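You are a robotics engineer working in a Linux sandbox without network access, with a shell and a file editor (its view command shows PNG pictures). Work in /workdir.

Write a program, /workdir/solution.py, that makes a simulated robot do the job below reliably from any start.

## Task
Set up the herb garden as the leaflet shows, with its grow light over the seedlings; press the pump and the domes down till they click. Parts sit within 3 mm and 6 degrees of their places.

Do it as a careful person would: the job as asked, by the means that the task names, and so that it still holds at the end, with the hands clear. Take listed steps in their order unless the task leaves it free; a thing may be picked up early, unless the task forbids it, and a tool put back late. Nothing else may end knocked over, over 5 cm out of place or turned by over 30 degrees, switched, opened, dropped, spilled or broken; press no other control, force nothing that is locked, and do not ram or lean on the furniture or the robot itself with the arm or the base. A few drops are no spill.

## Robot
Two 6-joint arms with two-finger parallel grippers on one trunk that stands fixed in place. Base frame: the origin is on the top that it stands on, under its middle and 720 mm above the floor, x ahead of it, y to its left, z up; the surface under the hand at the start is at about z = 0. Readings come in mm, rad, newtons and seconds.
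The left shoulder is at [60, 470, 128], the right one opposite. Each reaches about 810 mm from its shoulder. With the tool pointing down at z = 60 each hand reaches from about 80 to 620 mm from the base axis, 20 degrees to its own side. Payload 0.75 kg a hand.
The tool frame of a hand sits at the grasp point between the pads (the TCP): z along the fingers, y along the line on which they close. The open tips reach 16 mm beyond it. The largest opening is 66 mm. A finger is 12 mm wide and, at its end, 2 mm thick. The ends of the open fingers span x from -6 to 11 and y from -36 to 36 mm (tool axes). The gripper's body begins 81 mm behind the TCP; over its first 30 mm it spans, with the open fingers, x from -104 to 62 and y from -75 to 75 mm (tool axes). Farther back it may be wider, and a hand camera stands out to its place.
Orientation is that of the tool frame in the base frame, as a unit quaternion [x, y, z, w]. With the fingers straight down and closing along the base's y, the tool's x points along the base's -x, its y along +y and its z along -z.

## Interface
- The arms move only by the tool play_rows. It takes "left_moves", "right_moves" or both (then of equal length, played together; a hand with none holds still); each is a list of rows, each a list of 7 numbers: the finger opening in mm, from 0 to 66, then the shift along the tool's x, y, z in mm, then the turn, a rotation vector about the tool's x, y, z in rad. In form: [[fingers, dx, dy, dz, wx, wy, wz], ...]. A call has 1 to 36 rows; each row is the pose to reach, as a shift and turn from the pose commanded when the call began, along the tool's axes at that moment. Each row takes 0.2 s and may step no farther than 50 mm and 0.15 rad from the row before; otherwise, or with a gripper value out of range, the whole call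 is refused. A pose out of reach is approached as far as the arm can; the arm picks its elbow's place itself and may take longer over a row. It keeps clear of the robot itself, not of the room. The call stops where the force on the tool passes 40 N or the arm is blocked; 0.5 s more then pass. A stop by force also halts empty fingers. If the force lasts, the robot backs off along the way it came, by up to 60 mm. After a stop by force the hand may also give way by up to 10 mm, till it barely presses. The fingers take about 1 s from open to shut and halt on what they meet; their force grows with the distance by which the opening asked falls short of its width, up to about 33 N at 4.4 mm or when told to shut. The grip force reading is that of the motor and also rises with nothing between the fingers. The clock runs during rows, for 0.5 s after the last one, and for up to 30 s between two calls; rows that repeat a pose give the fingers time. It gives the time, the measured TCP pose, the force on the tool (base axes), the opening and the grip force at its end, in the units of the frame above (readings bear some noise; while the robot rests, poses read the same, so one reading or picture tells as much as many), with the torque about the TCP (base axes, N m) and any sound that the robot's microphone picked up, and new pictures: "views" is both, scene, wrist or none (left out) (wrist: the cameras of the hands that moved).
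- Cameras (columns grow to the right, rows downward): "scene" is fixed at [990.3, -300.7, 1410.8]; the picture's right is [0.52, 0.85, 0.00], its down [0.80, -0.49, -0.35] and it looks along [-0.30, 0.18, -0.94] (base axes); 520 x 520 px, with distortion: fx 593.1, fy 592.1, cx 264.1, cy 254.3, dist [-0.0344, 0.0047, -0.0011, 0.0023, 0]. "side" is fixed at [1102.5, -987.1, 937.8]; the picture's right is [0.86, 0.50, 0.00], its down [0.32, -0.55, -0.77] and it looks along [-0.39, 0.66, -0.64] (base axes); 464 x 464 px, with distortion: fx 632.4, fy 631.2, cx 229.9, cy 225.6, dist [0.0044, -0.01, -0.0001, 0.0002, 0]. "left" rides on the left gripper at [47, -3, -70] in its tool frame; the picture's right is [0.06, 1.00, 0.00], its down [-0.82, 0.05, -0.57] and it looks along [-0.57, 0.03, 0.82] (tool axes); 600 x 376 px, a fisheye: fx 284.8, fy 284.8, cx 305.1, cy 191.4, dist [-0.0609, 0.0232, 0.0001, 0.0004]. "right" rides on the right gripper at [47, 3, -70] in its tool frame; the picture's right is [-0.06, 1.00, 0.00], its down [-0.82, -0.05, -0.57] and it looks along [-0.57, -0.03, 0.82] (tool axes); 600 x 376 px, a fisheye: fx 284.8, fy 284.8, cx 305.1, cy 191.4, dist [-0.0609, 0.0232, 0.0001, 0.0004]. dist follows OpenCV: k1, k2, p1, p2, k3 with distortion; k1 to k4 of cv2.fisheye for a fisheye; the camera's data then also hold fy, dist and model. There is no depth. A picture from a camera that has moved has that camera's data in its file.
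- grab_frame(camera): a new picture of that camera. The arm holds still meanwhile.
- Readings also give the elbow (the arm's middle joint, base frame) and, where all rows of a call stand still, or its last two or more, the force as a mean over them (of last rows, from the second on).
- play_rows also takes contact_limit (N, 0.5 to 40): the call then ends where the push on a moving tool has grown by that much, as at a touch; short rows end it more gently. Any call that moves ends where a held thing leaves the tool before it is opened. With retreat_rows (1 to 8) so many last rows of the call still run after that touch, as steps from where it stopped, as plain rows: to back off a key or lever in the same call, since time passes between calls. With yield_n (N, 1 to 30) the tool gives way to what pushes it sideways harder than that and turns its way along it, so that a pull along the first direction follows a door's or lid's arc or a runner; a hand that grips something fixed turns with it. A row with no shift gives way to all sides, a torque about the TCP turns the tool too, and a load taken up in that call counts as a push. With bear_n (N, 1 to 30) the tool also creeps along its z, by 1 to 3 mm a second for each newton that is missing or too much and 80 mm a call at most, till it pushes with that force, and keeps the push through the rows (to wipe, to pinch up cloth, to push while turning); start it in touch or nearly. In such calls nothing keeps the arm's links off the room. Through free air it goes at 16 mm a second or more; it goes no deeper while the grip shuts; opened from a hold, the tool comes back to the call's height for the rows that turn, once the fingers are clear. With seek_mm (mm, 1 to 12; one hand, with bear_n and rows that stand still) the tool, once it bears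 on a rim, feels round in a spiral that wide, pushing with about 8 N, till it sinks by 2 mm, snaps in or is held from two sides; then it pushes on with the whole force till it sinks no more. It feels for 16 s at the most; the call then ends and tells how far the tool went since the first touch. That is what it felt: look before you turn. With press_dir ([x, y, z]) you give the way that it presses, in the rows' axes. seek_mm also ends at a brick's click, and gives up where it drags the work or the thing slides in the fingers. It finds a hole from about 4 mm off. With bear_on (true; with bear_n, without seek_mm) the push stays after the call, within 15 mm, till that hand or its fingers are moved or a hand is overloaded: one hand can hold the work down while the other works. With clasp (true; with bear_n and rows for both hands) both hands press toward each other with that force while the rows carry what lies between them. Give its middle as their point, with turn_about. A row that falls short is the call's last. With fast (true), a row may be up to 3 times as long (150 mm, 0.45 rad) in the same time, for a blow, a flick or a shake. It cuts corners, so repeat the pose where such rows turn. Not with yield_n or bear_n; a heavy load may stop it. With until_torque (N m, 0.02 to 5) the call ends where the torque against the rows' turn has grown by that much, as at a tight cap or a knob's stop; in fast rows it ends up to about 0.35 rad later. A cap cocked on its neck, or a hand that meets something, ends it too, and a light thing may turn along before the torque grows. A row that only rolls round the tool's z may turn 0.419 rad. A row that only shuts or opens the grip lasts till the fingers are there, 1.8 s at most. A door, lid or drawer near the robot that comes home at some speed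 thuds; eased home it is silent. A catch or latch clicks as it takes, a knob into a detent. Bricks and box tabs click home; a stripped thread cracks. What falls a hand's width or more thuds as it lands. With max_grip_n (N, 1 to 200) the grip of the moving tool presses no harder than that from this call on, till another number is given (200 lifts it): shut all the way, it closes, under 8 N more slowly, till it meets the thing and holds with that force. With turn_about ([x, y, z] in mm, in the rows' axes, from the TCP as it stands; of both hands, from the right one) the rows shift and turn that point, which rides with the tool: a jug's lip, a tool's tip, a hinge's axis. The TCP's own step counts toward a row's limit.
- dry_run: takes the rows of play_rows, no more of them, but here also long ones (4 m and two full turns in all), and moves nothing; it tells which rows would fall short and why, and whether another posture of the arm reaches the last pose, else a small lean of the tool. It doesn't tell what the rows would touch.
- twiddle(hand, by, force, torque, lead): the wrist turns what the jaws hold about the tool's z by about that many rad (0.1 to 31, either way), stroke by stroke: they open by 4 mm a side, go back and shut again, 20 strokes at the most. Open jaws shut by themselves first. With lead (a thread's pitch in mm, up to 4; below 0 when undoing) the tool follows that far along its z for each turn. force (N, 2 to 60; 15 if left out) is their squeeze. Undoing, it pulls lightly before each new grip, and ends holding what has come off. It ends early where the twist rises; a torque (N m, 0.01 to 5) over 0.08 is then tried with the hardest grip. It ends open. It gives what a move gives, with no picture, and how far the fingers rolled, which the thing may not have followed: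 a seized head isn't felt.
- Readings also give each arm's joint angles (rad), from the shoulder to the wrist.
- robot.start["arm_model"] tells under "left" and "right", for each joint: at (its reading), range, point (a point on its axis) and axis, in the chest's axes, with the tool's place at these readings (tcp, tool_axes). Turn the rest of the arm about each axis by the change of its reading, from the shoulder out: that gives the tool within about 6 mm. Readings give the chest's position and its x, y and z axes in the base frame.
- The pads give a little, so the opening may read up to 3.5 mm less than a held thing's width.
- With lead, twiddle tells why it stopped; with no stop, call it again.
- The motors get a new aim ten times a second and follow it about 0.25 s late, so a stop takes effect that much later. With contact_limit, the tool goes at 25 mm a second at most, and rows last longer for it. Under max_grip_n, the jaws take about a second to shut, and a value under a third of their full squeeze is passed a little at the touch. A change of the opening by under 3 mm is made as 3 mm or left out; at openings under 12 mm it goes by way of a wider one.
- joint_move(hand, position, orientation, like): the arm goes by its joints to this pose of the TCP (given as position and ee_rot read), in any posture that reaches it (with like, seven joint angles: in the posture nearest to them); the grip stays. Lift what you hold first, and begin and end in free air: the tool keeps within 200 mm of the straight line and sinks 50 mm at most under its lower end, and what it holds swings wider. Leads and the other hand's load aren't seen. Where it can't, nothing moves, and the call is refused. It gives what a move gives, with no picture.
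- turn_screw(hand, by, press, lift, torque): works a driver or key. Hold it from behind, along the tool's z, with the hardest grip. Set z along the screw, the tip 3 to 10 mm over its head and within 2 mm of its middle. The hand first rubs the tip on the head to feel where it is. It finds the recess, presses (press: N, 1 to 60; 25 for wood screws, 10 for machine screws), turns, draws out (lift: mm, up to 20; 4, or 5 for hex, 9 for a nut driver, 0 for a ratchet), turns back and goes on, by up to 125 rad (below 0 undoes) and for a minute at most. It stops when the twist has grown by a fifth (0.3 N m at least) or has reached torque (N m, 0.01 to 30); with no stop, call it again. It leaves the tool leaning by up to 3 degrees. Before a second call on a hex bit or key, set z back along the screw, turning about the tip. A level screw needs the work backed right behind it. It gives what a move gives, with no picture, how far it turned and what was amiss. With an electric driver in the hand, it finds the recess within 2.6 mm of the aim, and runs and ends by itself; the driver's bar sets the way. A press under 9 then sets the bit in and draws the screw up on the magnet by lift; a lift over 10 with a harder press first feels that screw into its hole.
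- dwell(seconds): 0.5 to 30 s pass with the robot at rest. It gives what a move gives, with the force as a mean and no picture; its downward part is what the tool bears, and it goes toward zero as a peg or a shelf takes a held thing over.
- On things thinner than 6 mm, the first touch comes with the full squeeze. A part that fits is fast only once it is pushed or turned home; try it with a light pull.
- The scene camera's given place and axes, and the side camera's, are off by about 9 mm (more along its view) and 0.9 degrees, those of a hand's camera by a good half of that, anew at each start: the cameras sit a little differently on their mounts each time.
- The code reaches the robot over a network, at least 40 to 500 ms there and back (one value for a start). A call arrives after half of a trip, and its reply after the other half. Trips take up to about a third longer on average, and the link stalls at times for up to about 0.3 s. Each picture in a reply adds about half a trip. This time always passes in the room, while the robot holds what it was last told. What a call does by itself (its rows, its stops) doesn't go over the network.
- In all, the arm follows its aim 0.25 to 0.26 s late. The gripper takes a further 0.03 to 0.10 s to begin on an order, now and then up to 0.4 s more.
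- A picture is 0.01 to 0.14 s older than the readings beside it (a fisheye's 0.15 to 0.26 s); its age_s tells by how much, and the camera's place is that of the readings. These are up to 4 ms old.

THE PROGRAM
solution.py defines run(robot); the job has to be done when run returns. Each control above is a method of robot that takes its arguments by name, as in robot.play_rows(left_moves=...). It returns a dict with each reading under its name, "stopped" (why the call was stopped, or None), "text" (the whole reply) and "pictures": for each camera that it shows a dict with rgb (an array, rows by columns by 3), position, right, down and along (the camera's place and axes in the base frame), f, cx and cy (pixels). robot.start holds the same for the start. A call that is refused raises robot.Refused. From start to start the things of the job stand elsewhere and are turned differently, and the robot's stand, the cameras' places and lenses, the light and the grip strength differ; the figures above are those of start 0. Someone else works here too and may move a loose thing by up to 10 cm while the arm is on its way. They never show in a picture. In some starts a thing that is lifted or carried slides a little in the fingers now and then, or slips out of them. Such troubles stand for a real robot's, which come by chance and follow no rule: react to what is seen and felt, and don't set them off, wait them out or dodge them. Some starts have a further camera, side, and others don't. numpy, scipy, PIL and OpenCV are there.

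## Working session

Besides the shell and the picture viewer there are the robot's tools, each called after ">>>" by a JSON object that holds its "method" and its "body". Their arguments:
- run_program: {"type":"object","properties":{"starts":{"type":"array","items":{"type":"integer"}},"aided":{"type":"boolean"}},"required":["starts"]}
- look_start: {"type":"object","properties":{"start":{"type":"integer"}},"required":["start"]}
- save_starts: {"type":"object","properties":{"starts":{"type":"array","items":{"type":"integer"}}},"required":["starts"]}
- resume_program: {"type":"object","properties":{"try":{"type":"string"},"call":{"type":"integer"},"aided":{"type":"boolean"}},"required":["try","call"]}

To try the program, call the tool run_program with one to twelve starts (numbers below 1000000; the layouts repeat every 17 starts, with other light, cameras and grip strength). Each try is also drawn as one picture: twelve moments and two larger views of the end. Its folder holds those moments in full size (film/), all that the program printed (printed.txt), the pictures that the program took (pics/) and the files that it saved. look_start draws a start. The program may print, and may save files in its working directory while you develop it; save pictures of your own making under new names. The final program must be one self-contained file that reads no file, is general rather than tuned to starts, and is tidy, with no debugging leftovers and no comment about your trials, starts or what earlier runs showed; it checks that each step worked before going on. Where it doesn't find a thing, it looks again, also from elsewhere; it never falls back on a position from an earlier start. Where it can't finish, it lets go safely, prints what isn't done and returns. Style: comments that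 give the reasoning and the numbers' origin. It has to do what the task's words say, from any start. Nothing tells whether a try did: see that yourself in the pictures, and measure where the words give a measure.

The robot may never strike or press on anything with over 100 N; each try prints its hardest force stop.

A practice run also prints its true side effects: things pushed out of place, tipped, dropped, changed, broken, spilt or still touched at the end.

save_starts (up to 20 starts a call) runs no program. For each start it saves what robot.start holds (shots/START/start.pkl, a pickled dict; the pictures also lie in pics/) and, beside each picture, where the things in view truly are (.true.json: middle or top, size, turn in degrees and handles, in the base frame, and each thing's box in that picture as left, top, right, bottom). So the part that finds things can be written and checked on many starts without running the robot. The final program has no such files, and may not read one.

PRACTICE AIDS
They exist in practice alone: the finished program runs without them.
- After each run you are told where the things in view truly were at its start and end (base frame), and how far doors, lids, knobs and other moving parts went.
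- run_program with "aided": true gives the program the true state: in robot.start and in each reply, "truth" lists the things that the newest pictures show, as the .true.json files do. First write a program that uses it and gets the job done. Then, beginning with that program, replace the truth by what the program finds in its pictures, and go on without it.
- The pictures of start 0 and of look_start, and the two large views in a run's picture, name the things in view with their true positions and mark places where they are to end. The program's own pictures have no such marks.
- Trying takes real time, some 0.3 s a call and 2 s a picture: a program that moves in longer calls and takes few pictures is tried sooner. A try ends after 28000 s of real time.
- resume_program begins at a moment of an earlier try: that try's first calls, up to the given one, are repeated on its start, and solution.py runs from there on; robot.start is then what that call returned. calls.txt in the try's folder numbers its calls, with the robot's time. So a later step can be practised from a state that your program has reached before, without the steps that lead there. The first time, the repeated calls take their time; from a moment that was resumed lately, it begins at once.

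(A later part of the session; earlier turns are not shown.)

>>> {"method": "run_program", "body": {"starts": [7,15,4,16,1,10], "aided": true}}

```text
start 7: the program ran to its end; ended at 3191 s after 1605 calls; force stops 0; side effects: none; picture: runs/014_start7/film.png
truly, at the start (base frame, mm): herb garden tank middle [472.0, 88.0, 43.0], turned 99.0 degrees; level float middle [569.0, -202.0, 61.0], turned 90.0 degrees; garden deck middle [320.0, -321.0, 23.0], turned 40.0 degrees; net pot middle [556.0, -363.0, 36.0], turned 108.0 degrees; basil seedling middle [547.0, 338.0, 46.0], turned 88.0 degrees; net pot middle [497.0, -252.0, 36.0], turned 90.0 degrees; basil seedling middle [650.0, 408.0, 19.0], turned -82.0 degrees; net pot middle [519.0, -132.0, 36.0], turned 163.0 degrees; basil seedling middle [615.0, 489.0, 46.0], turned 124.0 degrees; grow light middle [462.0, 390.0, 17.0], turned 88.0 degrees; water pump middle [563.0, -251.0, 24.0], turned -48.0 degrees; seedling dome middle [467.0, 342.0, 39.0], turned 88.0 degrees; seedling dome middle [424.0, 417.0, 39.0], turned 88.0 degrees; seedling dome middle [633.0, 293.0, 35.0], turned 70.0 degrees; herb garden leaflet middle [166.0, 136.0, 133.0], turned 92.0 degrees; seedling board middle [473.0, 390.0, 4.0], turned 88.0 degrees
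truly, at the end (base frame, mm): herb garden tank middle [473.0, 83.0, 43.0], turned 96.0 degrees; level float middle [493.0, 203.0, 59.0], turned 80.0 degrees; garden deck middle [471.0, 99.0, 87.0], turned 96.0 degrees; net pot middle [478.0, 32.0, 68.0], turned 65.0 degrees; basil seedling middle [470.0, 100.0, 82.0], turned 30.0 degrees; net pot middle [469.0, 99.0, 68.0], turned -159.0 degrees; basil seedling middle [479.0, 32.0, 82.0], turned -31.0 degrees; net pot middle [463.0, 167.0, 68.0], turned -98.0 degrees; basil seedling middle [464.0, 167.0, 82.0], turned 74.0 degrees; grow light middle [474.0, 69.0, 135.0], turned 96.0 degrees; water pump middle [471.0, 97.0, 22.0], turned -84.0 degrees; seedling dome middle [478.0, 32.0, 114.0], turned 154.0 degrees; seedling dome middle [463.0, 167.0, 114.0], turned 122.0 degrees; seedling dome middle [469.0, 99.0, 114.0], turned 49.0 degrees; seedling board middle [473.0, 390.0, 4.0], turned 88.0 degrees; deck board middle [461.0, -252.0, 8.0], turned 90.0 degrees
DONE []
['floa 139', 'pump 116', 'deck 134', 'pot 158', 'pot 71', 'pot 61', 'seed 114', 'seed 110', 'seed 66', 'dome 81', 'dome 66', 'dome 76', 'ligh 1857']

start 15: the program ran to its end; ended at 1623 s after 790 calls; force stops 0; side effects: none; picture: runs/014_start15/film.png
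truly, at the start (base frame, mm): herb garden tank middle [494.0, -20.0, 43.0], turned 101.0 degrees; level float middle [613.0, -288.0, 61.0], turned 86.0 degrees; garden deck middle [350.0, -373.0, 23.0], turned 170.0 degrees; net pot middle [396.0, -254.0, 36.0], turned -18.0 degrees; basil seedling middle [545.0, 302.0, 46.0], turned 99.0 degrees; net pot middle [614.0, -526.0, 23.0], turned 35.0 degrees; basil seedling middle [624.0, 334.0, 38.0], turned 32.0 degrees; net pot middle [593.0, -227.0, 36.0], turned 107.0 degrees; basil seedling middle [626.0, 410.0, 38.0], turned 35.0 degrees; grow light middle [452.0, 338.0, 17.0], turned 99.0 degrees; water pump middle [535.0, -366.0, 24.0], turned 174.0 degrees; seedling dome middle [466.0, 292.0, 39.0], turned 99.0 degrees; seedling dome middle [410.0, 358.0, 39.0], turned 99.0 degrees; seedling dome middle [442.0, 438.0, 39.0], turned 99.0 degrees; herb garden leaflet middle [180.0, -10.0, 133.0], turned 90.0 degrees; seedling board middle [463.0, 340.0, 4.0], turned 99.0 degrees
truly, at the end (base frame, mm): herb garden tank middle [494.0, -21.0, 43.0], turned 101.0 degrees; level float middle [504.0, 101.0, 59.0], turned 37.0 degrees; garden deck middle [490.0, -6.0, 87.0], turned 101.0 degrees; net pot middle [505.0, -73.0, 68.0], turned -9.0 degrees; basil seedling middle [505.0, -73.0, 82.0], turned -47.0 degrees; net pot middle [477.0, 61.0, 68.0], turned -158.0 degrees; basil seedling middle [490.0, -7.0, 82.0], turned 6.0 degrees; net pot middle [491.0, -6.0, 68.0], turned 121.0 degrees; basil seedling middle [476.0, 61.0, 82.0], turned -13.0 degrees; grow light middle [497.0, -35.0, 135.0], turned 101.0 degrees; water pump middle [491.0, -7.0, 22.0], turned -79.0 degrees; seedling dome middle [505.0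, -73.0, 114.0], turned -159.0 degrees; seedling dome middle [491.0, -6.0, 114.0], turned -41.0 degrees; seedling dome middle [477.0, 61.0, 114.0], turned 70.0 degrees; seedling board middle [463.0, 340.0, 4.0], turned 99.0 degrees; deck board middle [502.0, -331.0, 8.0], turned 86.0 degrees
DONE []
['floa 111', 'pump 86', 'deck 129', 'pot 74', 'pot 72', 'pot 74', 'seed 91', 'seed 69', 'seed 71', 'dome 90', 'dome 189', 'dome 87', 'ligh 170']

start 4: the program ran to its end; ended at 1235 s after 602 calls; force stops 0; side effects: none; picture: runs/014_start4/film.png
truly, at the start (base frame, mm): herb garden tank middle [476.0, 80.0, 43.0], turned 93.0 degrees; level float middle [571.0, -187.0, 61.0], turned 95.0 degrees; garden deck middle [413.0, -370.0, 20.0], turned -83.0 degrees; net pot middle [574.0, -364.0, 36.0], turned 36.0 degrees; basil seedling middle [589.0, 496.0, 46.0], turned -84.0 degrees; net pot middle [430.0, -152.0, 36.0], turned -17.0 degrees; basil seedling middle [293.0, 337.0, 19.0], turned 103.0 degrees; net pot middle [508.0, -122.0, 36.0], turned -79.0 degrees; basil seedling middle [611.0, 411.0, 46.0], turned -142.0 degrees; grow light middle [462.0, 397.0, 17.0], turned 101.0 degrees; water pump middle [579.0, -287.0, 24.0], turned 95.0 degrees; seedling dome middle [477.0, 351.0, 39.0], turned 101.0 degrees; seedling dome middle [419.0, 415.0, 39.0], turned 101.0 degrees; seedling dome middle [449.0, 497.0, 39.0], turned 101.0 degrees; seedling board middle [473.0, 399.0, 4.0], turned 101.0 degrees; herb garden leaflet middle [176.0, -28.0, 133.0], turned 89.0 degrees
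truly, at the end (base frame, mm): herb garden tank middle [476.0, 80.0, 43.0], turned 93.0 degrees; level float middle [502.0, 198.0, 59.0], turned 6.0 degrees; garden deck middle [476.0, 94.0, 87.0], turned 93.0 degrees; net pot middle [477.0, 93.0, 68.0], turned 140.0 degrees; basil seedling middle [589.0, 496.0, 46.0], turned -84.0 degrees; net pot middle [472.0, 164.0, 68.0], turned -142.0 degrees; basil seedling middle [502.0, 23.0, 45.0], turned -102.0 degrees; net pot middle [393.0, 105.0, 23.0], turned 141.0 degrees; basil seedling middle [611.0, 411.0, 46.0], turned -142.0 degrees; grow light middle [462.0, 397.0, 17.0], turned 101.0 degrees; water pump middle [475.0, 94.0, 22.0], turned 93.0 degrees; seedling dome middle [477.0, 351.0, 39.0], turned 101.0 degrees; seedling dome middle [419.0, 415.0, 39.0], turned 101.0 degrees; seedling dome middle [449.0, 497.0, 39.0], turned 101.0 degrees; seedling board middle [473.0, 399.0, 4.0], turned 101.0 degrees; deck board middle [467.0, -246.0, 8.0], turned 95.0 degrees
END Lost("can't find the seedling again")
['floa 149', 'pump 121', 'deck 154', 'pot 245', 'pot 83', 'pot FAIL', 'seed FAIL']

start 16: the program ran to its end; ended at 1615 s after 813 calls; force stops 0; side effects: none; picture: runs/014_start16/film.png
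truly, at the start (base frame, mm): herb garden tank middle [501.0, 31.0, 43.0], turned -98.0 degrees; level float middle [605.0, -235.0, 61.0], turned 86.0 degrees; garden deck middle [419.0, -273.0, 26.0], turned 86.0 degrees; net pot middle [529.0, -202.0, 36.0], turned 151.0 degrees; basil seedling middle [620.0, 418.0, 38.0], turned -114.0 degrees; net pot middle [530.0, -280.0, 36.0], turned 86.0 degrees; basil seedling middle [649.0, 492.0, 19.0], turned -64.0 degrees; net pot middle [618.0, -309.0, 36.0], turned 178.0 degrees; basil seedling middle [629.0, 263.0, 38.0], turned -156.0 degrees; grow light middle [445.0, 384.0, 17.0], turned 83.0 degrees; water pump middle [617.0, -384.0, 24.0], turned 75.0 degrees; seedling dome middle [445.0, 336.0, 39.0], turned 83.0 degrees; seedling dome middle [410.0, 415.0, 39.0], turned 83.0 degrees; seedling dome middle [463.0, 483.0, 39.0], turned 83.0 degrees; seedling board middle [456.0, 383.0, 4.0], turned 83.0 degrees; deck board middle [494.0, -278.0, 8.0], turned 86.0 degrees
truly, at the end (base frame, mm): herb garden tank middle [501.0, 31.0, 43.0], turned -98.0 degrees; level float middle [452.0, -80.0, 59.0], turned 78.0 degrees; garden deck middle [498.0, 17.0, 87.0], turned -98.0 degrees; net pot middle [509.0, 86.0, 68.0], turned 179.0 degrees; basil seedling middle [509.0, 85.0, 82.0], turned -155.0 degrees; net pot middle [497.0, 18.0, 68.0], turned 16.0 degrees; basil seedling middle [489.0, -49.0, 82.0], turned 59.0 degrees; net pot middle [489.0, -50.0, 68.0], turned -143.0 degrees; basil seedling middle [498.0, 17.0, 82.0], turned 170.0 degrees; grow light middle [502.0, 45.0, 135.0], turned -98.0 degrees; water pump middle [499.0, 17.0, 22.0], turned 82.0 degrees; seedling dome middle [489.0, -50.0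, 114.0], turned 102.0 degrees; seedling dome middle [497.0, 18.0, 114.0], turned 116.0 degrees; seedling dome middle [509.0, 86.0, 114.0], turned 136.0 degrees; seedling board middle [456.0, 383.0, 4.0], turned 83.0 degrees; deck board middle [493.0, -278.0, 8.0], turned 87.0 degrees
DONE []
['floa 101', 'pump 93', 'deck 142', 'pot 63', 'pot 62', 'pot 63', 'seed 133', 'seed 70', 'seed 72', 'dome 343', 'dome 100', 'dome 97', 'ligh 121']

start 1: the program ran to its end; ended at 1703 s after 921 calls; force stops 0; side effects: none; picture: runs/014_start1/film.png
truly, at the start (base frame, mm): herb garden tank middle [473.0, 49.0, 43.0], turned 89.0 degrees; level float middle [603.0, -256.0, 61.0], turned 83.0 degrees; garden deck middle [415.0, -285.0, 26.0], turned 83.0 degrees; net pot middle [537.0, -367.0, 36.0], turned -37.0 degrees; basil seedling middle [611.0, 226.0, 46.0], turned 54.0 degrees; net pot middle [526.0, -264.0, 36.0], turned -68.0 degrees; basil seedling middle [651.0, 415.0, 19.0], turned 85.0 degrees; net pot middle [621.0, -114.0, 23.0], turned -38.0 degrees; basil seedling middle [550.0, 434.0, 46.0], turned 90.0 degrees; grow light middle [464.0, 339.0, 17.0], turned 90.0 degrees; water pump middle [614.0, -437.0, 22.0], turned 90.0 degrees; seedling dome middle [470.0, 292.0, 39.0], turned 90.0 degrees; seedling dome middle [425.0, 366.0, 39.0], turned 90.0 degrees; seedling dome middle [470.0, 440.0, 39.0], turned 90.0 degrees; deck board middle [490.0, -293.0, 8.0], turned 83.0 degrees
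truly, at the end (base frame, mm): herb garden tank middle [473.0, 50.0, 43.0], turned 89.0 degrees; level float middle [508.0, 166.0, 59.0], turned 41.0 degrees; garden deck middle [472.0, 65.0, 87.0], turned 89.0 degrees; net pot middle [470.0, -2.0, 68.0], turned 6.0 degrees; basil seedling middle [474.0, 65.0, 82.0], turned 34.0 degrees; net pot middle [473.0, 65.0, 68.0], turned 54.0 degrees; basil seedling middle [469.0, -2.0, 82.0], turned -23.0 degrees; net pot middle [474.0, 133.0, 68.0], turned -138.0 degrees; basil seedling middle [474.0, 132.0, 82.0], turned 55.0 degrees; grow light middle [472.0, 36.0, 135.0], turned 89.0 degrees; water pump middle [473.0, 64.0, 22.0], turned 89.0 degrees; seedling dome middle [470.0, -2.0, 114.0], turned -166.0 degrees; seedling dome middle [473.0, 65.0, 114.0], turned 74.0 degrees; seedling dome middle [474.0, 133.0, 114.0], turned 44.0 degrees; seedling board middle [475.0, 340.0, 4.0], turned 90.0 degrees; deck board middle [490.0, -293.0, 8.0], turned 83.0 degrees
DONE []
['floa 149', 'pump 136', 'deck 258', 'pot 145', 'pot 86', 'pot 58', 'seed 137', 'seed 66', 'seed 59', 'dome 98', 'dome 84', 'dome 84', 'ligh 188']

start 10: the program ran to its end; ended at 1662 s after 933 calls; force stops 0; side effects: none; picture: runs/014_start10/film.png
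truly, at the start (base frame, mm): herb garden tank middle [510.0, 67.0, 43.0], turned 95.0 degrees; level float middle [583.0, -190.0, 61.0], turned 90.0 degrees; garden deck middle [340.0, -266.0, 23.0], turned 4.0 degrees; net pot middle [535.0, -425.0, 23.0], turned -2.0 degrees; basil seedling middle [612.0, 292.0, 46.0], turned 170.0 degrees; net pot middle [450.0, -424.0, 23.0], turned -148.0 degrees; basil seedling middle [653.0, 333.0, 19.0], turned 128.0 degrees; net pot middle [471.0, -147.0, 36.0], turned -104.0 degrees; basil seedling middle [621.0, 534.0, 38.0], turned 169.0 degrees; grow light middle [464.0, 389.0, 17.0], turned 90.0 degrees; water pump middle [606.0, -277.0, 24.0], turned -43.0 degrees; seedling dome middle [470.0, 342.0, 39.0], turned 90.0 degrees; seedling dome middle [425.0, 416.0, 39.0], turned 90.0 degrees; seedling dome middle [634.0, 452.0, 35.0], turned -157.0 degrees; herb garden leaflet middle [201.0, 49.0, 133.0], turned 85.0 degrees; seedling board middle [475.0, 390.0, 4.0], turned 90.0 degrees
truly, at the end (base frame, mm): herb garden tank middle [510.0, 67.0, 43.0], turned 95.0 degrees; level float middle [534.0, 187.0, 59.0], turned -160.0 degrees; garden deck middle [509.0, 82.0, 87.0], turned 94.0 degrees; net pot middle [504.0, 151.0, 68.0], turned 152.0 degrees; basil seedling middle [513.0, 16.0, 82.0], turned 148.0 degrees; net pot middle [510.0, 81.0, 68.0], turned 33.0 degrees; basil seedling middle [509.0, 80.0, 82.0], turned 178.0 degrees; net pot middle [514.0, 16.0, 68.0], turned -174.0 degrees; basil seedling middle [504.0, 151.0, 82.0], turned 142.0 degrees; grow light middle [511.0, 53.0, 135.0], turned 95.0 degrees; water pump middle [509.0, 81.0, 22.0], turned 95.0 degrees; seedling dome middle [514.0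, 16.0, 114.0], turned -131.0 degrees; seedling dome middle [510.0, 81.0, 114.0], turned 82.0 degrees; seedling dome middle [504.0, 151.0, 114.0], turned 165.0 degrees; seedling board middle [475.0, 390.0, 4.0], turned 90.0 degrees; deck board middle [475.0, -240.0, 8.0], turned 90.0 degrees
DONE []
['floa 146', 'pump 121', 'deck 196', 'pot 120', 'pot 80', 'pot 63', 'seed 88', 'seed 111', 'seed 60', 'dome 89', 'dome 87', 'dome 125', 'ligh 225']
```

```bash
cd /workdir; awk '/######## step 6/,/######## step 7/' runs/014_start4/log.txt | cut -c1-200 | head -90
```

```text
 462  903 ######## step 6 pot cpu 53
 462  903 =plan None
 462  903 TROUBLE no way to take a pot; trying again
 462  903 =plan None
 462  903 TROUBLE no way to take a pot; trying again
 462  903 =plan None
 462  903 TROUBLE no way to take a pot; trying again
 462  903 =plan None
 462  903 TROUBLE no way to take a pot; trying again
 462  903 =plan None
 462  903 TROUBLE no way to take a pot; trying again
 462  903 =plan None
 462  903 TROUBLE no way to take a pot; trying again
 462  903 ######## step 7 seedling cpu 64
```

```bash
cd /workdir && grep -h "TROUBLE" runs/014_*/log.txt /dev/null -H | cut -c1-150; grep -H "cpu" runs/014_*/log.txt | grep -v step
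```

```text
runs/014_start1/log.txt: 250  505 TROUBLE something is in the hand's way; trying again
runs/014_start15/log.txt: 581 1223 TROUBLE a place is out of the arm's reach; trying again
runs/014_start15/log.txt: 582 1224 TROUBLE the dome can't go in as it is held; trying again
runs/014_start16/log.txt: 509  982 TROUBLE stopped in row 16 (left hand): the held thing left the tool; the commanded pose is now the measured one; tr
runs/014_start4/log.txt: 344  673 TROUBLE stopped in row 6 (left hand): the held thing left the tool; the commanded pose is now the measured one; tryi
runs/014_start4/log.txt: 462  903 TROUBLE no way to take a pot; trying again
runs/014_start4/log.txt: 462  903 TROUBLE no way to take a pot; trying again
runs/014_start4/log.txt: 462  903 TROUBLE no way to take a pot; trying again
runs/014_start4/log.txt: 462  903 TROUBLE no way to take a pot; trying again
runs/014_start4/log.txt: 462  903 TROUBLE no way to take a pot; trying again
runs/014_start4/log.txt: 462  903 TROUBLE no way to take a pot; trying again
runs/014_start4/log.txt: 511 1015 TROUBLE the seedling doesn't sit in its place; trying again
runs/014_start7/log.txt: 338  624 TROUBLE the pot was not where it had been; trying again
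runs/014_start7/log.txt: 535  982 TROUBLE the seedling was not where it had been; trying again
runs/014_start7/log.txt:1030 1923 TROUBLE the light won't go in; trying again
runs/014_start7/log.txt:1212 2314 TROUBLE something is in the hand's way; trying again
runs/014_start7/log.txt:1468 2881 TROUBLE the light won't go in; trying again
runs/014_start7/log.txt:1548 3066 TROUBLE the tank has moved; trying again
runs/014_start1/log.txt: 921 1703 cpu 99.338085103
runs/014_start10/log.txt: 933 1662 cpu 105.130986841
runs/014_start15/log.txt: 790 1623 cpu 99.62785008
runs/014_start16/log.txt: 813 1615 cpu 90.025097924
runs/014_start4/log.txt: 602 1234 cpu 80.447762225
runs/014_start7/log.txt:1605 3191 cpu 291.421943272
```

```bash
cd /workdir && awk '/######## step 4/,/######## step 6/' runs/014_start4/log.txt | cut -c1-220 | head -90
```

```text
 295  575 ######## step 4 pot cpu 37
 295  575 =plan [R [[ 0.8  0.8 51.7] ?] [[349.   20.7   0.8] None]]
 295  575 lift R pot[ 506.6 -125.1   35.6] [[ 0.8  0.8 51.7] ?]
 300  586   fit#77 [298, 300] pot 0.90[1.  0.9] d[-0.3  0.3  1.4] r[ 0.1 -0.2  0. ]
 302  591   fit#78 [298, 300, 302] pot 0.92[1.  0.9 1. ] d[-0.4 -0.2  0.1] r[ 0.  -0.2  0.1]
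 307  598  =grip opening 54.2 lean 7 camup -0.1 at [ 0.  0. 42.]
 309  600  fit#79 [309] pot 0.82[0.9] d[-0.3  0.2 -1.1] r[ 0.2 -0.3  0. ]
 309  600 set_down R [349.   20.7   0.8]
 311  605  fit#80 [311] pot 0.85[0.9] d[ 0.   0.1 -0.1] r[ 0.1 -0.  -0. ]
 319  618  =lower True [ 0.1 -0.8  2.8]
 322  622 =plan [L [[ 1.8 -1.8 51.5] ?] None]
 322  622 lift L pot[349.8  19.7  17.2] [[ 1.8 -1.8 51.5] ?]
 327  639  fit#81 [325, 327] tank 0.76[0.8 0.9] d[ 1.  -0.9 -0.3] r[0.  0.1 0.1]
 332  653   fit#82 [330, 332] pot 0.91[0.9 1. ] d[ 0.4 -1.6 11.4] r[ 0.2 -0.   0.1]
 334  657   fit#83 [330, 332, 334] pot 0.93[0.9 1.  1. ] d[-0.1  0.   0.6] r[0.2 0.  0.1]
 341  668  =grip opening 51.4 lean 0 camup 0.0 at [ 0.  0. 42.]
 343  670  fit#84 [343] pot 0.89[1.] d[ 0.8 -0.2 -0.7] r[-0.4 -0.6  0. ]
 343  670 insert L [68.  0. 40.]
 344  673    REPLY stopped in row 6 (left hand): the held thing left the tool; the commanded pose is now the measured one ['stopped in row 6 (left hand): the held thing left the tool; the commanded pose is now the measur
 344  673  !! insert Stopped('stopped in row 6 (left hand): the held thing left the tool; the commanded pose is now the measured one')
 344  673 TROUBLE stopped in row 6 (left hand): the held thing left the tool; the commanded pose is now the measured one; trying again
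 344  673 recover pot[369.3  32.1 121.2] False
 346  676  find_again pot[369.7  32.2 121.1]
 354  692   search pot [394. 102.  25.] 0.88 up 0.26
 354  692 =plan None
 354  692 =plan [R [[ 0.8  0.8 51.7] ?] [[350.   19.8   0.7] None]]
 354  692 lift R pot[ 428.9 -153.8   36.1] [[ 0.8  0.8 51.7] ?]
 360  708   fit#85 [358, 360] pot 0.84[1.  0.8] d[-1.3  0.1  0.1] r[0.3 0.1 0.2]
 362  713   fit#86 [358, 360, 362] pot 0.88[1.  0.8 1. ] d[-0.1 -0.2  0.5] r[0.1 0.1 0.3]
 368  722  =grip opening 53.2 lean 8 camup -0.1 at [ 0.  0. 42.]
 370  724  fit#87 [370] pot 0.83[0.9] d[ 0.2  0.8 -0.2] r[ 0.8 -0.6  0. ]
 370  724 set_down R [350.   19.8   0.7]
 372  728  fit#88 [372] pot 0.82[0.9] d[ 0.  -0.2 -0. ] r[-0.6  0.  -0. ]
 379  739  =lower False [-0.   0.3  8.3]
 382  743 =plan [L [[-2.4 -0.6 51.5] ?] None]
 382  743 lift L pot[349.3  19.7  21.9] [[-2.4 -0.6 51.5] ?]
 388  759   fit#89 [386, 388] pot 0.89[0.9 0.9] d[ 1.6 -0.4  7. ] r[ 0.1 -0.1  0.3]
 390  764   fit#90 [386, 388, 390] pot 0.92[0.9 0.9 1. ] d[ 0.1 -0.1  0.4] r[ 0.1 -0.1  0.3]
 395  772  =grip opening 52.5 lean 0 camup -0.0 at [ 0.  0. 42.]
 397  774  fit#91 [397] pot 0.88[1.] d[-0.6 -0.5 -0.4] r[-0.3  0.6  0. ]
 397  774 insert L [68.  0. 40.]
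 400  789  =watch 1
 401  789   fit#92 [401] tank 0.80[1.] d[-0.5 -0.1 -0.1] r[-0.  0. -0.] | pot 0.88[1.] d[ 0. -0. -0.] r[ 0.  0. -0.]
 402  789   fit#93 [402] tank 0.81[0.9] d[-0. -0.  0.] r[-0.  0. -0.]
 402  789   fit#94 [401, 402] tank 0.87[1.  0.9] d[ 0.  -0.1 -0.3] r[ 0.  0. -0.] | pot 0.81[1.  0.8] d[-0.2 -0.1  0.2] r[-0.2  0.4  0. ]
 402  789  =sight off [ 0.4  0.4 79.5] tilt [-1.1 -0.2 -0.2] w 52.5 slip [-0.3  0.9 -0.3]
 404  791   fit#95 [404] tank 0.79[1.] d[-0.2  0.2  0.5] r[ 0. -0.  0.] | pot 0.88[1.] d[ 0.2  0.1 -0.3] r[ 0.1 -0.4 -0. ]
 405  791   fit#96 [405] tank 0.78[0.9] d[-0. -0.  0.] r[-0.  0. -0.]
 405  791   fit#97 [404, 405] tank 0.88[1. 1.] d[ 0.  -0.  -0.2] r[-0. -0.  0.] | pot 0.86[1.  0.9] d[0.  0.1 0.1] r[ 0.5 -0.1 -0. ]
 405  791  =sight off [-0.7  1.7 50.1] tilt [-0.   0.8 -0.3] w 52.5 slip [ 0.2  1.3 -0.4]
 413  804  =lower True [ 0.7  0.2 -0.5]
 421  820 fit#98 [419, 421] tank 0.93[1. 1.] d[0.1 0.4 0.2] r[ 0.  0. -0.] | pot 0.94[1. 1.] d[0.4 2.2 0.1] r[-0.1  0.  -0. ]
 421  820 =sits True off [-1.6 -0.6 -0.2] tilt [ 0.  -0.1 -0. ] TRUE [70.  0.] z[40.0, 95.0] t0
 421  820 ######## step 5 pot cpu 48
 421  820 =plan None
 421  820 =plan [R [[-1.4  5.1 50.3] ?] None]
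 421  820 lift R pot[ 570.1 -367.3   35.8] [[-1.4  5.1 50.3] ?]
 426  833  fit#99 [424, 426] tank 0.84[1.  0.8] d[-0.7  0.6 -0.3] r[-0.1 -0.1 -0.3]
 431  844   fit#100 [429, 431] pot 0.83[1.  0.8] d[ 0.2 -0.3  1.5] r[-0.3 -0.1  0. ]
 434  854   fit#101 [429, 431, 434] pot 0.83[0.9 0.8 0.9] d[ 0.1  0.5 -0.3] r[-0.1 -0.1 -0.3]
 438  861  =grip opening 51.4 lean 45 camup -0.7 at [ 0.  0. 42.]
 440  863  fit#102 [440] pot 0.65[0.7] d[0.2 1.  0.9] r[ 4.6  0.8 -0. ]
 440  863 insert R [ 0.  0. 40.]
 442  873  =watch 1
 443  873   fit#103 [443] tank 0.86[1.] d[-0.5 -0.2 -0. ] r[-0.1 -0.   0.1] | pot 0.76[0.8] d[ 0.2 -0.2 -0.2] r[ 0.4 -0.7  0. ]
 444  873   fit#104 [444] tank 0.92[1.] d[-0. -0.  0.] r[-0.  0.  0.]
 444  873   fit#105 [443, 444] tank 0.94[1. 1.] d[ 0.2 -0.  -0.1] r[0.1 0.  0.1] | pot 0.91[0.9 1. ] d[ 0.2  0.3 -1. ] r[ 1.7 -2.9 -0. ]
 444  873  =sight off [-0.7 -3.  90.4] tilt [-4.1 -1.2 -0.3] w 51.4 slip [-1.  -0.1 -0.4]
 446  876   fit#106 [446] tank 0.83[1.] d[-0.5  0.2  0.2] r[0.  0.  0.2] | pot 0.85[0.9] d[ 0.3  0.2 -0.1] r[-0.1 -0.   0. ]
 447  876   fit#107 [447] tank 0.90[1.] d[ 0.  0. -0.] r[ 0. -0. -0.]
 447  876   fit#108 [446, 447] tank 0.92[1. 1.] d[ 0.  0. -0.] r[-0.  0. -0.] | pot 0.86[0.9 0.9] d[-0.1 -0.   0.1] r[ 0.2 -0.  -0. ]
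 447  876  =sight off [-0.1 -0.1 52.4] tilt [-0.4  0.1 -0.2] w 51.4 slip [-0.7  0.1 -0.4]
 454  888  =lower True [-0.6 -1.   2.3]
 462  903 fit#109 [460, 462] tank 0.91[1.  0.9] d[ 1.1 -0.2  1. ] r[ 0.  -0.  -0.2] | pot 0.94[1. 1.] d[ 2.8 -1.1  0.8] r[ 0.1  0.3 -0.1]
 462  903 =sits True off [-1.3 -1.3 -0.2] tilt [ 0.3 -0.2  0. ] TRUE [-1. -2.] z[40.0, 95.0] t0 [70.  0.] z[40.0, 95.0] t0
 462  903 ######## step 6 pot cpu 53
```

```bash
cd /workdir && cat src/70_planning.py
```

```text
# ---------------------------------------------------------------- planning

MARGIN = 12.0       # free space round a travelling arm, which cuts corners by some millimetres
BOARD = 8.0         # the boards on which the parts are laid out are this thick
# The links as balls: how far along the line from shoulder to elbow (-1 to 0) and on to the wrist (0 to 1), how far
# aside, and the radius. They are flat, and widest at the elbow with its two motors.
BALLS = np.array([(along, sign * 26, 25) for along in np.arange(-0.5, 0, 0.1) for sign in (1, -1)]
                 + [(along, sign * (30 - 45 * along), 30) for along in np.arange(0, 0.65, 0.09) for sign in (1, -1)]
                 + [(0.72, 0, 45), (0.82, 0, 45), (0.91, 0, 36), (1, 0, 35)])
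SWEEP = np.array([650, 650, 500, 280, 280, 130])       # how far from each joint's axis the arm reaches
CONTACT = np.array([2.5, 0, 10])        # the middle of the pads' ends, in the tool's frame
LENS = np.array([47.0, 0, -70])         # and the camera's place


def strain(q):
    """How awkward postures are: infinite near a joint's limit, a stretched elbow or a straight wrist."""
    bend = q[..., 2] - CRANK
    fine = ((q > JOINT_LOW + 0.12) & (q < JOINT_HIGH - 0.12)).all(-1) & (bend > 0.25) & (q[..., 4] > 0.25) & (np.abs(q[..., 3]) < 2.3)
    return np.where(fine, ramp(bend, 0.6, 0.25) + 0.6 * ramp(q[..., 4], 0.6, 0.25)
                    + 0.15 * np.abs(q[..., 3]) + 0.3 * ramp(np.abs(q[..., 5]), 2, 3), np.inf)


def raised(side, q, height):
    """The posture with the hand so much higher: straight up, or else swung up at the shoulder."""
    tool = forward(side, q)
    straight = joints_for(side, shifted(tool, height * Z))
    if strain(straight) < 1.2 and np.abs(straight - q).max() < 1:
        return straight
    return q - [0, height / norm((tool[:3, 3] - SHOULDER[side])[:2]), 0, 0, 0, 0]


class Bench:
    """The table with what stands on it, and the two arms."""

    def __init__(self, robot):
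        self.robot = robot
        self.arms = {side: Arm(robot, side) for side in SIDES}
        self.things = []
        self.table = 0.0
        self.random = np.random.default_rng(0)

    def other(self, arm):
        return self.arms["left" if arm.side == "right" else "right"]

    def gaps(self, side, postures, opening, obstacles, load=None, floor=None):
        """For each posture, the least free space round the arm and its load (a thing and its pose in the hand)."""
        chains = [chain(side, q) for q in postures]
        tools = np.array([tool for tool, _, _ in chains])
        skin = hand_shape(round(opening)).skin
        spare = np.where(skin[:, 2] < -60, 2.0, 0)       # the gripper's body is known less well than its fingers
        if load:
            skin, spare = np.vstack([skin, apply(load[1], load[0].shape.skin)]), np.r_[spare, np.zeros(len(load[0].shape.skin))]
        skin = skin @ tools[:, :3, :3].transpose(0, 2, 1) + tools[:, None, :3, 3]
        shares = np.c_[np.maximum(-BALLS[:, 0], 0), 1 - np.abs(BALLS[:, 0]), np.maximum(BALLS[:, 0], 0), BALLS[:, 1]]
        balls = shares @ np.array([[*points[::2], axes[1]] for _, points, axes in chains])
        gaps = np.minimum((skin[..., 2] - spare).min(1) - (self.table + BOARD if floor is None else floor), 25)
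        # The robot won't bring a hand up to the box on which its arm stands.
        gaps = np.minimum(gaps, np.maximum(np.abs(skin - SHOULDER[side])[..., :2].max(-1) - 108, skin[..., 2] - 135).min(1))
        for points, thickness, cap in ((skin, spare, 27), (balls, BALLS[:, 2], 70)):
            low, high = points.min(1) - cap, points.max(1) + cap
            for thing in obstacles:
                corners = thing.corners
                near = ((low < corners.max(0)) & (high > corners.min(0))).all(1)
                if near.any():
                    gaps[near] = np.minimum(gaps[near], (thing.distance(points[near], cap) - thickness).min(1))
        if load and load[0].kind in BALANCE:
            in_hand = np.array([local(tool @ load[1], centres) for tool, centres in zip(tools, balls)])
            gaps = np.minimum(gaps, (load[0].shape.distance(in_hand) - BALLS[:, 2]).min(1))
        return gaps

    def arm_gaps(self, arm, postures):
        obstacles = [thing for thing in self.things if thing is not arm.held] + self.other(arm).pieces()
        return self.gaps(arm.side, postures, arm.opening, obstacles, arm.held and (arm.held, arm.in_hand))

    def route(self, arm, goal):
        """A free path to a posture, or None. Low and plain ways come first, so that what slips does not fall far."""
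        side, start, known = arm.side, arm.q, {}
        ends = list(zip((start, goal), self.arm_gaps(arm, [start, goal])))

        def rows(way):
            path = []
            for a, b in itertools.pairwise(way):
                key = a.tobytes() + b.tobytes()
                if key not in known:
                    known[key] = self.stretch(arm, a, b, ends)
                if known[key] is None:
                    return None
                path += known[key]
            return path

        for a, b in sorted(itertools.product((0, 30, 60, 100, 150, 210), repeat=2), key=lambda pair: sum(pair) + 0.3 * max(pair)):
            path = rows([start, raised(side, start, a), raised(side, goal, b), goal])
            if path is not None:
                return path
        # Else a tree of random steps grows from either end, till the two see each other.
        trees = [[[start]], [[goal]]]
        for step in range(500):
            tree, other = trees[step % 2], trees[1 - step % 2]
            way = tree[int(len(tree) * self.random.random() ** 0.5)]
            if self.random.random() < 4 / (step / 10 + 5):
                tool = forward(side, way[-1])
                new = joints_for(side, shifted(tool, self.random.uniform(0, 90) * Z - self.random.uniform(0, 120) * tool[:3, 2]))
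            else:
                new = way[-1] + self.random.random() * (0.5 * (other[-1][-1] - way[-1]) + self.random.normal(0, [0.3, 0.3, 0.4, 0.6, 0.5, 0.8]))
            if np.isinf(strain(new)) or rows([way[-1], new]) is None:
                continue
            tree.append(way + [new])
            nearest = min(other, key=lambda branch: np.abs(branch[-1] - new) @ SWEEP)
            if rows([new, nearest[-1]]) is not None:
                way = (tree[-1] + nearest[::-1])[::-1 if step % 2 else 1]
                for i in range(len(way) - 2, 0, -1):
                    if rows([way[i - 1], way[i + 1]]) is not None:
                        del way[i]
                return rows(way)
        return None

    def stretch(self, arm, a, b, ends):
        """The rows from one posture to another, shorter where space is tight; None if they aren't free."""
        sweep = np.abs(b - a) @ SWEEP * (1.5 if arm.held and arm.held.kind in BALANCE else 1)
        if sweep < 0.5:
            return []
        shares = np.linspace(0, 1, int(sweep / 30) + 3)
        postures = a + np.outer(shares, b - a)
        tools = np.array([forward(arm.side, q) for q in postures])
        places = tools[:, :3, 3]
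        # Near its ends a path need be no freer than they are.
        wanted = np.min([np.minimum(gap - 2 + 0.05 * norm(places - forward(arm.side, q)[:3, 3]), MARGIN) for q, gap in ends], 0)
        gaps = np.zeros(len(postures))
        for chunk in (np.s_[2::4], np.s_[0::4], np.s_[1::2]):       # most ways fail at the first few postures
            gaps[chunk] = self.arm_gaps(arm, postures[chunk])
            if (gaps[chunk] < wanted[chunk]).any():
                return None
        turns = norm(np.diff(tools[:, :3, :3], axis=0).reshape(-1, 9)) / np.sqrt(2)
        rows = np.maximum(norm(np.diff(places, axis=0)) / np.clip(1.6 * gaps[1:], 12, 38), turns / 0.125)
        rows = np.r_[0, np.cumsum(rows)]
        return [a + share * (b - a) for share in np.interp(np.linspace(0, rows[-1], int(rows[-1]) + 2)[1:], rows, shares)] + [b]

    def vantages(self, arm, subject, points, distance, earlier, steep):
        """Postures, best first, from which the camera sees a subject's points, and not as in the earlier views."""
        target = points.mean(0)
        toward = target - SHOULDER[arm.side]
        angles = self.random.uniform([-1.4, -0.4, -np.pi], [1.4, 1.5, np.pi], (700, 3)) + [np.arctan2(toward[1], toward[0]), 0, 0]
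        tools = np.tile(np.eye(4), (len(angles), 1, 1))
        tools[:, :3, :3] = Rotation.from_euler("ZYZ", angles * [1, -1, 1] + [0, np.pi, 0]).as_matrix()
        sights = tools[:, :3, :3] @ arm.camera[:3, :3] @ unit([0, -0.3, 1])     # the fingers fill the picture's lower half
        stretch = 1 + 0.6 * self.random.random(len(angles)) ** 2
        eyes = target - sights * distance * stretch[:, None]
        tools[:, :3, 3] = eyes - tools[:, :3, :3] @ arm.camera[:3, 3]
        postures = joints_for(arm.side, tools)
        costs = 0.3 * strain(postures) + 0.25 * np.abs(postures - arm.q).max(1) + 1.5 * stretch + (angle_between(sights, -Z) - steep) ** 2
        for view in earlier:
            costs += 2 * ramp(angle_between(sights, target - view.place), 1.1, 0)
        blinds = [thing for thing in self.things + self.other(arm).pieces() if thing not in (subject, arm.held) and thing.kind != "unknown"]
        order = np.argsort(costs)[:min(200, np.isfinite(costs).sum())]
        costs = [costs[i] + 3 * hidden(eyes[i], points, blinds + [Thing(arm.held.kind, tools[i] @ arm.in_hand)] if arm.held else blinds).mean()
                 for i in order]
        for i in order[np.argsort(costs)]:
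            if self.arm_gaps(arm, postures[i:i + 1])[0] > MARGIN + 2:
                yield postures[i]


def opening_for(width):
    return min(OPEN, width + 16)


@functools.cache
def grasps_of(kind):
    """Every tool pose (in the part's frame) in which the hand can close on the part, with width and cost."""
    shape, found = SHAPES[kind], []
    leans = np.arange(0, 140, 7.5) if kind in ROUND else np.arange(-180, 180, 15 if kind == "light" else 7.5)
    for (site, closing, width, depth, cost), lean, flip in itertools.product(GRIPS[kind], leans * DEG, (1, -1)):
        along = turn(closing * lean) @ (X if closing[2] else -Z)
        axes = np.c_[np.cross(flip * closing, along), flip * closing, along]
        grasp = pose(site - axes @ [CONTACT[0], 0, 16 - depth], axes)
        shut, wide = hand_shape(round(width + 1)).skin, hand_shape(round(opening_for(width))).skin
        gaps = [shape.distance(apply(grasp, shut)) + np.where(shut[:, 2] < -60, -5, 1),
                shape.distance(apply(grasp, wide)) - 1, shape.distance(apply(grasp, wide - 20 * Z)) - 1,
                shape.distance(apply(grasp, [LENS])) - 30]      # any closer, the part would blind the camera
        if min(map(np.min, gaps)) > 0:
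            found.append((grasp, width, cost + (0 if kind == "light" else 0.5 * lean ** 2)))
    return tuple(map(np.array, zip(*found)))


def twins_of(kind):
    """The turns about a part's upright axis that leave it the same."""
    count = 24 if kind in ROUND else 2 if kind == "pump" else 1
    return np.array([pose(axes=rot_z(2 * np.pi * k / count)) for k in range(count)])


def lift_for(kind, grasp, width):
    """How far above its place a part has to be let go, for the fingers' sake."""
    if kind not in GUARD:
        return 0.0
    return max(0.0, GUARD[kind] + 3 - apply(grasp, hand_shape(round(width), False).corners)[:, 2].min())


BACK = 35.0         # a hand comes at a part from this far back, and leaves the same way
BACKED = pose(-BACK * Z)
LIFT = 25.0


def parting(kind, width):
    """How far the fingers open in the garden, where there is little room. The light leans a little once it is free."""
    return opening_for(width) if kind == "light" else min(OPEN, width + 9)


class Station:
    """A pose of a part, and what it costs to hold it there with each arm, grasp and twin (an entry). The
    costs begin as those of the postures; the room round the hand is checked only for those that get chosen."""

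    def __init__(self, bench, part, frame, grasps, final=False):
        self.bench, self.part, self.pose, self.final = bench, part, frame, final
        self.grasps, self.widths, self.own_costs = grasps
        self.rise = CLEAR[part.kind] if final else LIFT
        self.tools = frame @ twins_of(part.kind)[None] @ self.grasps[:, None]
        lifts = np.array([lift_for(part.kind, *pair) if final else 0 for pair in zip(self.grasps, self.widths)])[:, None]
        up = self.tools + pose(self.rise * Z) - np.eye(4)
        self.tools[..., 2, 3] += lifts
        self.floor = min(apply(frame, part.shape.corners)[:, 2].min() + 1, bench.table + BOARD)
        # In the garden the hand leaves upward, unless the light's bar is in the way.
        away = up if final and part.kind != "light" else self.tools @ BACKED
        self.postures = np.array([joints_for(side, np.array([self.tools, away, up])) for side in SIDES])
        self.costs = strain(self.postures).max(1) + self.own_costs[:, None] + (lifts / 22) ** 2
        self.costs[np.abs(self.postures - self.postures[:, :1]).max((1, 4)) > 0.9] = np.inf
        self.costs += 0.3 * (1 + self.tools[..., 2, 2]) + turning_load(part.kind, frame, self.tools)
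        if final and part.kind == "light":          # held by its bar, it would tilt in the fingers and jam
            self.costs += 3 * ((self.grasps @ pose(CONTACT))[:, 2, 3, None] > 190)
        if final and part.kind != "deck":           # the hand's camera should look toward the part's foot
            cameras = self.grasps @ bench.arms["right"].mount
            self.costs += 0.8 * ramp(angle_between(cameras[:, :3, 2], -cameras[:, :3, 3]), 0.4, 0.7)[:, None]
        self.costs[:, self.tools[..., 2, 3] - 50 * self.tools[..., 2, 2] < self.floor + 20] = np.inf
        self.checked = np.zeros(self.costs.shape, bool)

    def check(self, entry, least=1.0):
        """Add what the lack of room costs."""
        side, grasp, twin = entry
        self.checked[entry] = True
        obstacles = [thing for thing in self.bench.things if thing is not self.part]
        tool, width, gap = self.tools[grasp, twin], self.widths[grasp], np.inf
        openings = (parting(self.part.kind, width) if self.final else opening_for(width), width)
        for end, opening in zip(self.postures[side, 1:, grasp, twin], openings):
            if gap > least:
                path = joints_for(SIDES[side], np.array([tool, *line(tool, forward(SIDES[side], end), 24)]))
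                gap = min(gap, self.bench.gaps(SIDES[side], path, opening, obstacles, floor=self.floor).min())
        self.costs[entry] += 1.2 * ramp(gap, 9, 1) if gap > least else np.inf

    def best(self, side, grasp):
        return side, grasp, int(self.costs[side, grasp].argmin())

    def choose(self, side):
        """The best entry for an arm and the first grasp, or None. What was planned with may have come out
        a little differently, so the room may be less than a plan asks for."""
        for _ in range(self.costs.shape[2] + 1):
            entry = self.best(SIDES.index(side), 0)
            if np.isinf(self.costs[entry]):
                break
            if self.checked[entry]:
                return entry
            self.check(entry, least=-2.0)
        return None


def turning_load(kind, frame, tools):
    """The cost of a long part's weight, which turns it most easily round the line on which the fingers close."""
    if kind not in BALANCE:
        return 0.0
    torque = np.cross(apply(frame, BALANCE[kind]) - (tools[..., :3, 3] + tools[..., :3, :3] @ CONTACT), Z)
    return (np.sum(torque * tools[..., :3, 1], -1) / 60) ** 2 + (norm(torque) / 120) ** 2


LEG = 2.0       # the cost of setting a part down and taking it anew


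def cheapest(start, spots, end):
    """The cheapest checked chain of at most three legs: a list of (station, entry, station, entry), and its cost."""
    stations = [start, *spots, end]
    least = np.array([station.costs.min(2).ravel() for station in stations])
    legs = (least[:, None] + least[None]).min(2) + LEG
    for _ in range(2500):
        np.fill_diagonal(legs, 0)
        totals = legs[0, :-1, None] + legs[:-1, :-1] + legs[None, :-1, -1]
        if np.isinf(totals.min()):
            break
        stops = list(dict.fromkeys([0, *np.unravel_index(totals.argmin(), totals.shape), len(stations) - 1]))
        chain_, unchecked = [], []
        for i, j in itertools.pairwise(stops):
            side, grasp = np.unravel_index((least[i] + least[j]).argmin(), start.costs.shape[:2])
            chain_.append((stations[i], stations[i].best(side, grasp), stations[j], stations[j].best(side, grasp)))
            unchecked += [k_entry for k_entry in ((i, chain_[-1][1]), (j, chain_[-1][3])) if not stations[k_entry[0]].checked[k_entry[1]]]
        if not unchecked:
            return chain_, totals.min()
        # The first and the last station are common to all chains, so what they rule out is ruled out for good.
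        k, entry = min(unchecked, key=lambda pair: 0 < pair[0] < len(stations) - 1)
        stations[k].check(entry)
        least[k] = stations[k].costs.min(2).ravel()
        legs[k] = legs[:, k] = (least[k] + least).min(1) + LEG
    return None, np.inf


def spots_for(bench, part, tank, grasps, anywhere):
    """Stations at which a part can be set down. The table is bare along the tank's two sides; anywhere
    else a board's edge may lie under the part, which only flat parts don't mind."""
    obstacles = [thing for thing in bench.things if thing is not part]
    places = apply(tank.pose, [(x, sign * y, 0) for x in (-65, 0, 65) for sign in (1, -1) for y in (105, 130, 155)])
    if anywhere:
        ends = [thing.centre[1] for thing in bench.things if thing.kind in LEVEL] + [-330, 330]
        places = np.vstack([places, bench.random.uniform([300, min(ends), bench.table], [610, max(ends), bench.table], (150, 3))])
    bare = np.arange(len(places)) < 18
    room = np.min([thing.distance(places + 25 * Z, 90) for thing in obstacles], 0) - 0.05 * np.abs(places[:, 0] - 350) + 40 * bare
    chosen = []
    for i in np.argsort(-room):
        if places[i, 0] < 630 and all(norm(places[i] - places[j]) > (50 if bare[i] else 80) for j in chosen):
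            chosen.append(i)
    spots = []
    for i, rest in itertools.product(chosen[:12 if anywhere else 4], RESTS[part.kind][:3 if part.kind == "pump" else 2]):
        upright = abs(rest[2, 2]) > 0.99
        for yaw in [0] if upright and part.kind in ROUND else np.arange(8) * np.pi / (8 if upright and part.kind == "pump" else 4):
            frame = resting(part.kind, rot_z(yaw) @ rest, places[i])
            skin = apply(frame, part.shape.skin)
            if skin[:, 0].max() < 670 and min(thing.distance(skin, 20).min() for thing in obstacles) > MARGIN:
                spots.append(Station(bench, part, frame, grasps))
                spots[-1].costs += 0.3 * (not upright) + (not bare[i]) * (2 if upright and part.kind in ROUND else 0.5)
    return spots


def plan_for(bench, part, tank, start, end):
    """The first leg of the cheapest way from the start to the end, or None."""
    grasps = start.grasps, start.widths, start.own_costs
    legs, cost = cheapest(start, [], end)
    for anywhere, enough in ((False, 2 * LEG + 1.5), (True, 12)):
        if cost > enough and (part.kind != "light" or anywhere):
            legs, cost = min((legs, cost), cheapest(start, spots_for(bench, part, tank, grasps, anywhere), end), key=lambda plan: plan[1])
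    return legs, cost


def hand_over_for(bench, part, start, end):
    """For a part too long to be turned on the table: the cheapest pose in the air at which one hand can
    pass it to the other. Gives the entries at the start and at the end, that pose and the cost."""
    usable = []
    for station in (start, end):
        order = np.array(np.unravel_index(np.argsort(station.costs, None), station.costs.shape)).T
        for entry in order[:min(260, np.isfinite(station.costs).sum())]:
            if not station.checked[tuple(entry)]:
                station.check(tuple(entry))
        usable.append([entry for entry in map(tuple, order) if station.checked[entry] and np.isfinite(station.costs[entry])][:60])
    if not all(usable):
        return None
    frames = np.tile(np.eye(4), (900, 1, 1))
    frames[:, :3, :3] = Rotation.random(len(frames), rng=bench.random).as_matrix()
    frames[:, :3, 3] = bench.random.uniform([330, -120, 250], [520, 120, 380], (len(frames), 3)) - frames[:, :3, :3] @ part.middle
    costs, postures = [], []
    for station, entries in zip((start, end), usable):
        tools = np.array([frames @ station.grasps[grasp] for _, grasp, _ in entries])
        postures.append(np.array([joints_for(SIDES[entry[0]], np.array([tool, tool @ BACKED]))
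                                  for entry, tool in zip(entries, tools)]))
        load = np.array([turning_load(part.kind, frame, tools[:, k]) for k, frame in enumerate(frames)]).T
        travel = np.abs(postures[-1][:, 0] - np.array([station.postures[side, 0, grasp, twin] for side, grasp, twin in entries])[:, None]).sum(-1)
        costs.append(strain(postures[-1]).max(1) + load + 0.06 * np.nan_to_num(travel) + np.array([station.costs[entry] for entry in entries])[:, None])
    pairs = []
    for (i, giver), (j, taker) in itertools.product(*map(enumerate, usable)):
        if giver[0] != taker[0] and norm(start.grasps[giver[1], :3, 3] - end.grasps[taker[1], :3, 3]) > 55:
            pairs += [(costs[0][i, k] + costs[1][j, k], i, j, k) for k in np.argsort(costs[0][i] + costs[1][j])[:2]]
    obstacles = [thing for thing in bench.things if thing is not part]
    for cost, i, j, k in sorted(pair for pair in pairs if np.isfinite(pair[0]))[:400]:
        giver, taker = usable[0][i], usable[1][j]
        giving = arm_pieces(SIDES[giver[0]], postures[0][i, 0, k], opening_for(start.widths[giver[1]]))
        if (bench.gaps(SIDES[taker[0]], postures[1][j, :, k], opening_for(end.widths[taker[1]]), obstacles + giving).min() > 20
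                and bench.gaps(SIDES[giver[0]], postures[0][i, :, k], OPEN, obstacles, (part, inverse(start.grasps[giver[1]]))).min() > 20):
            return giver, taker, frames[k], cost + 2 * LEG
    return None
```

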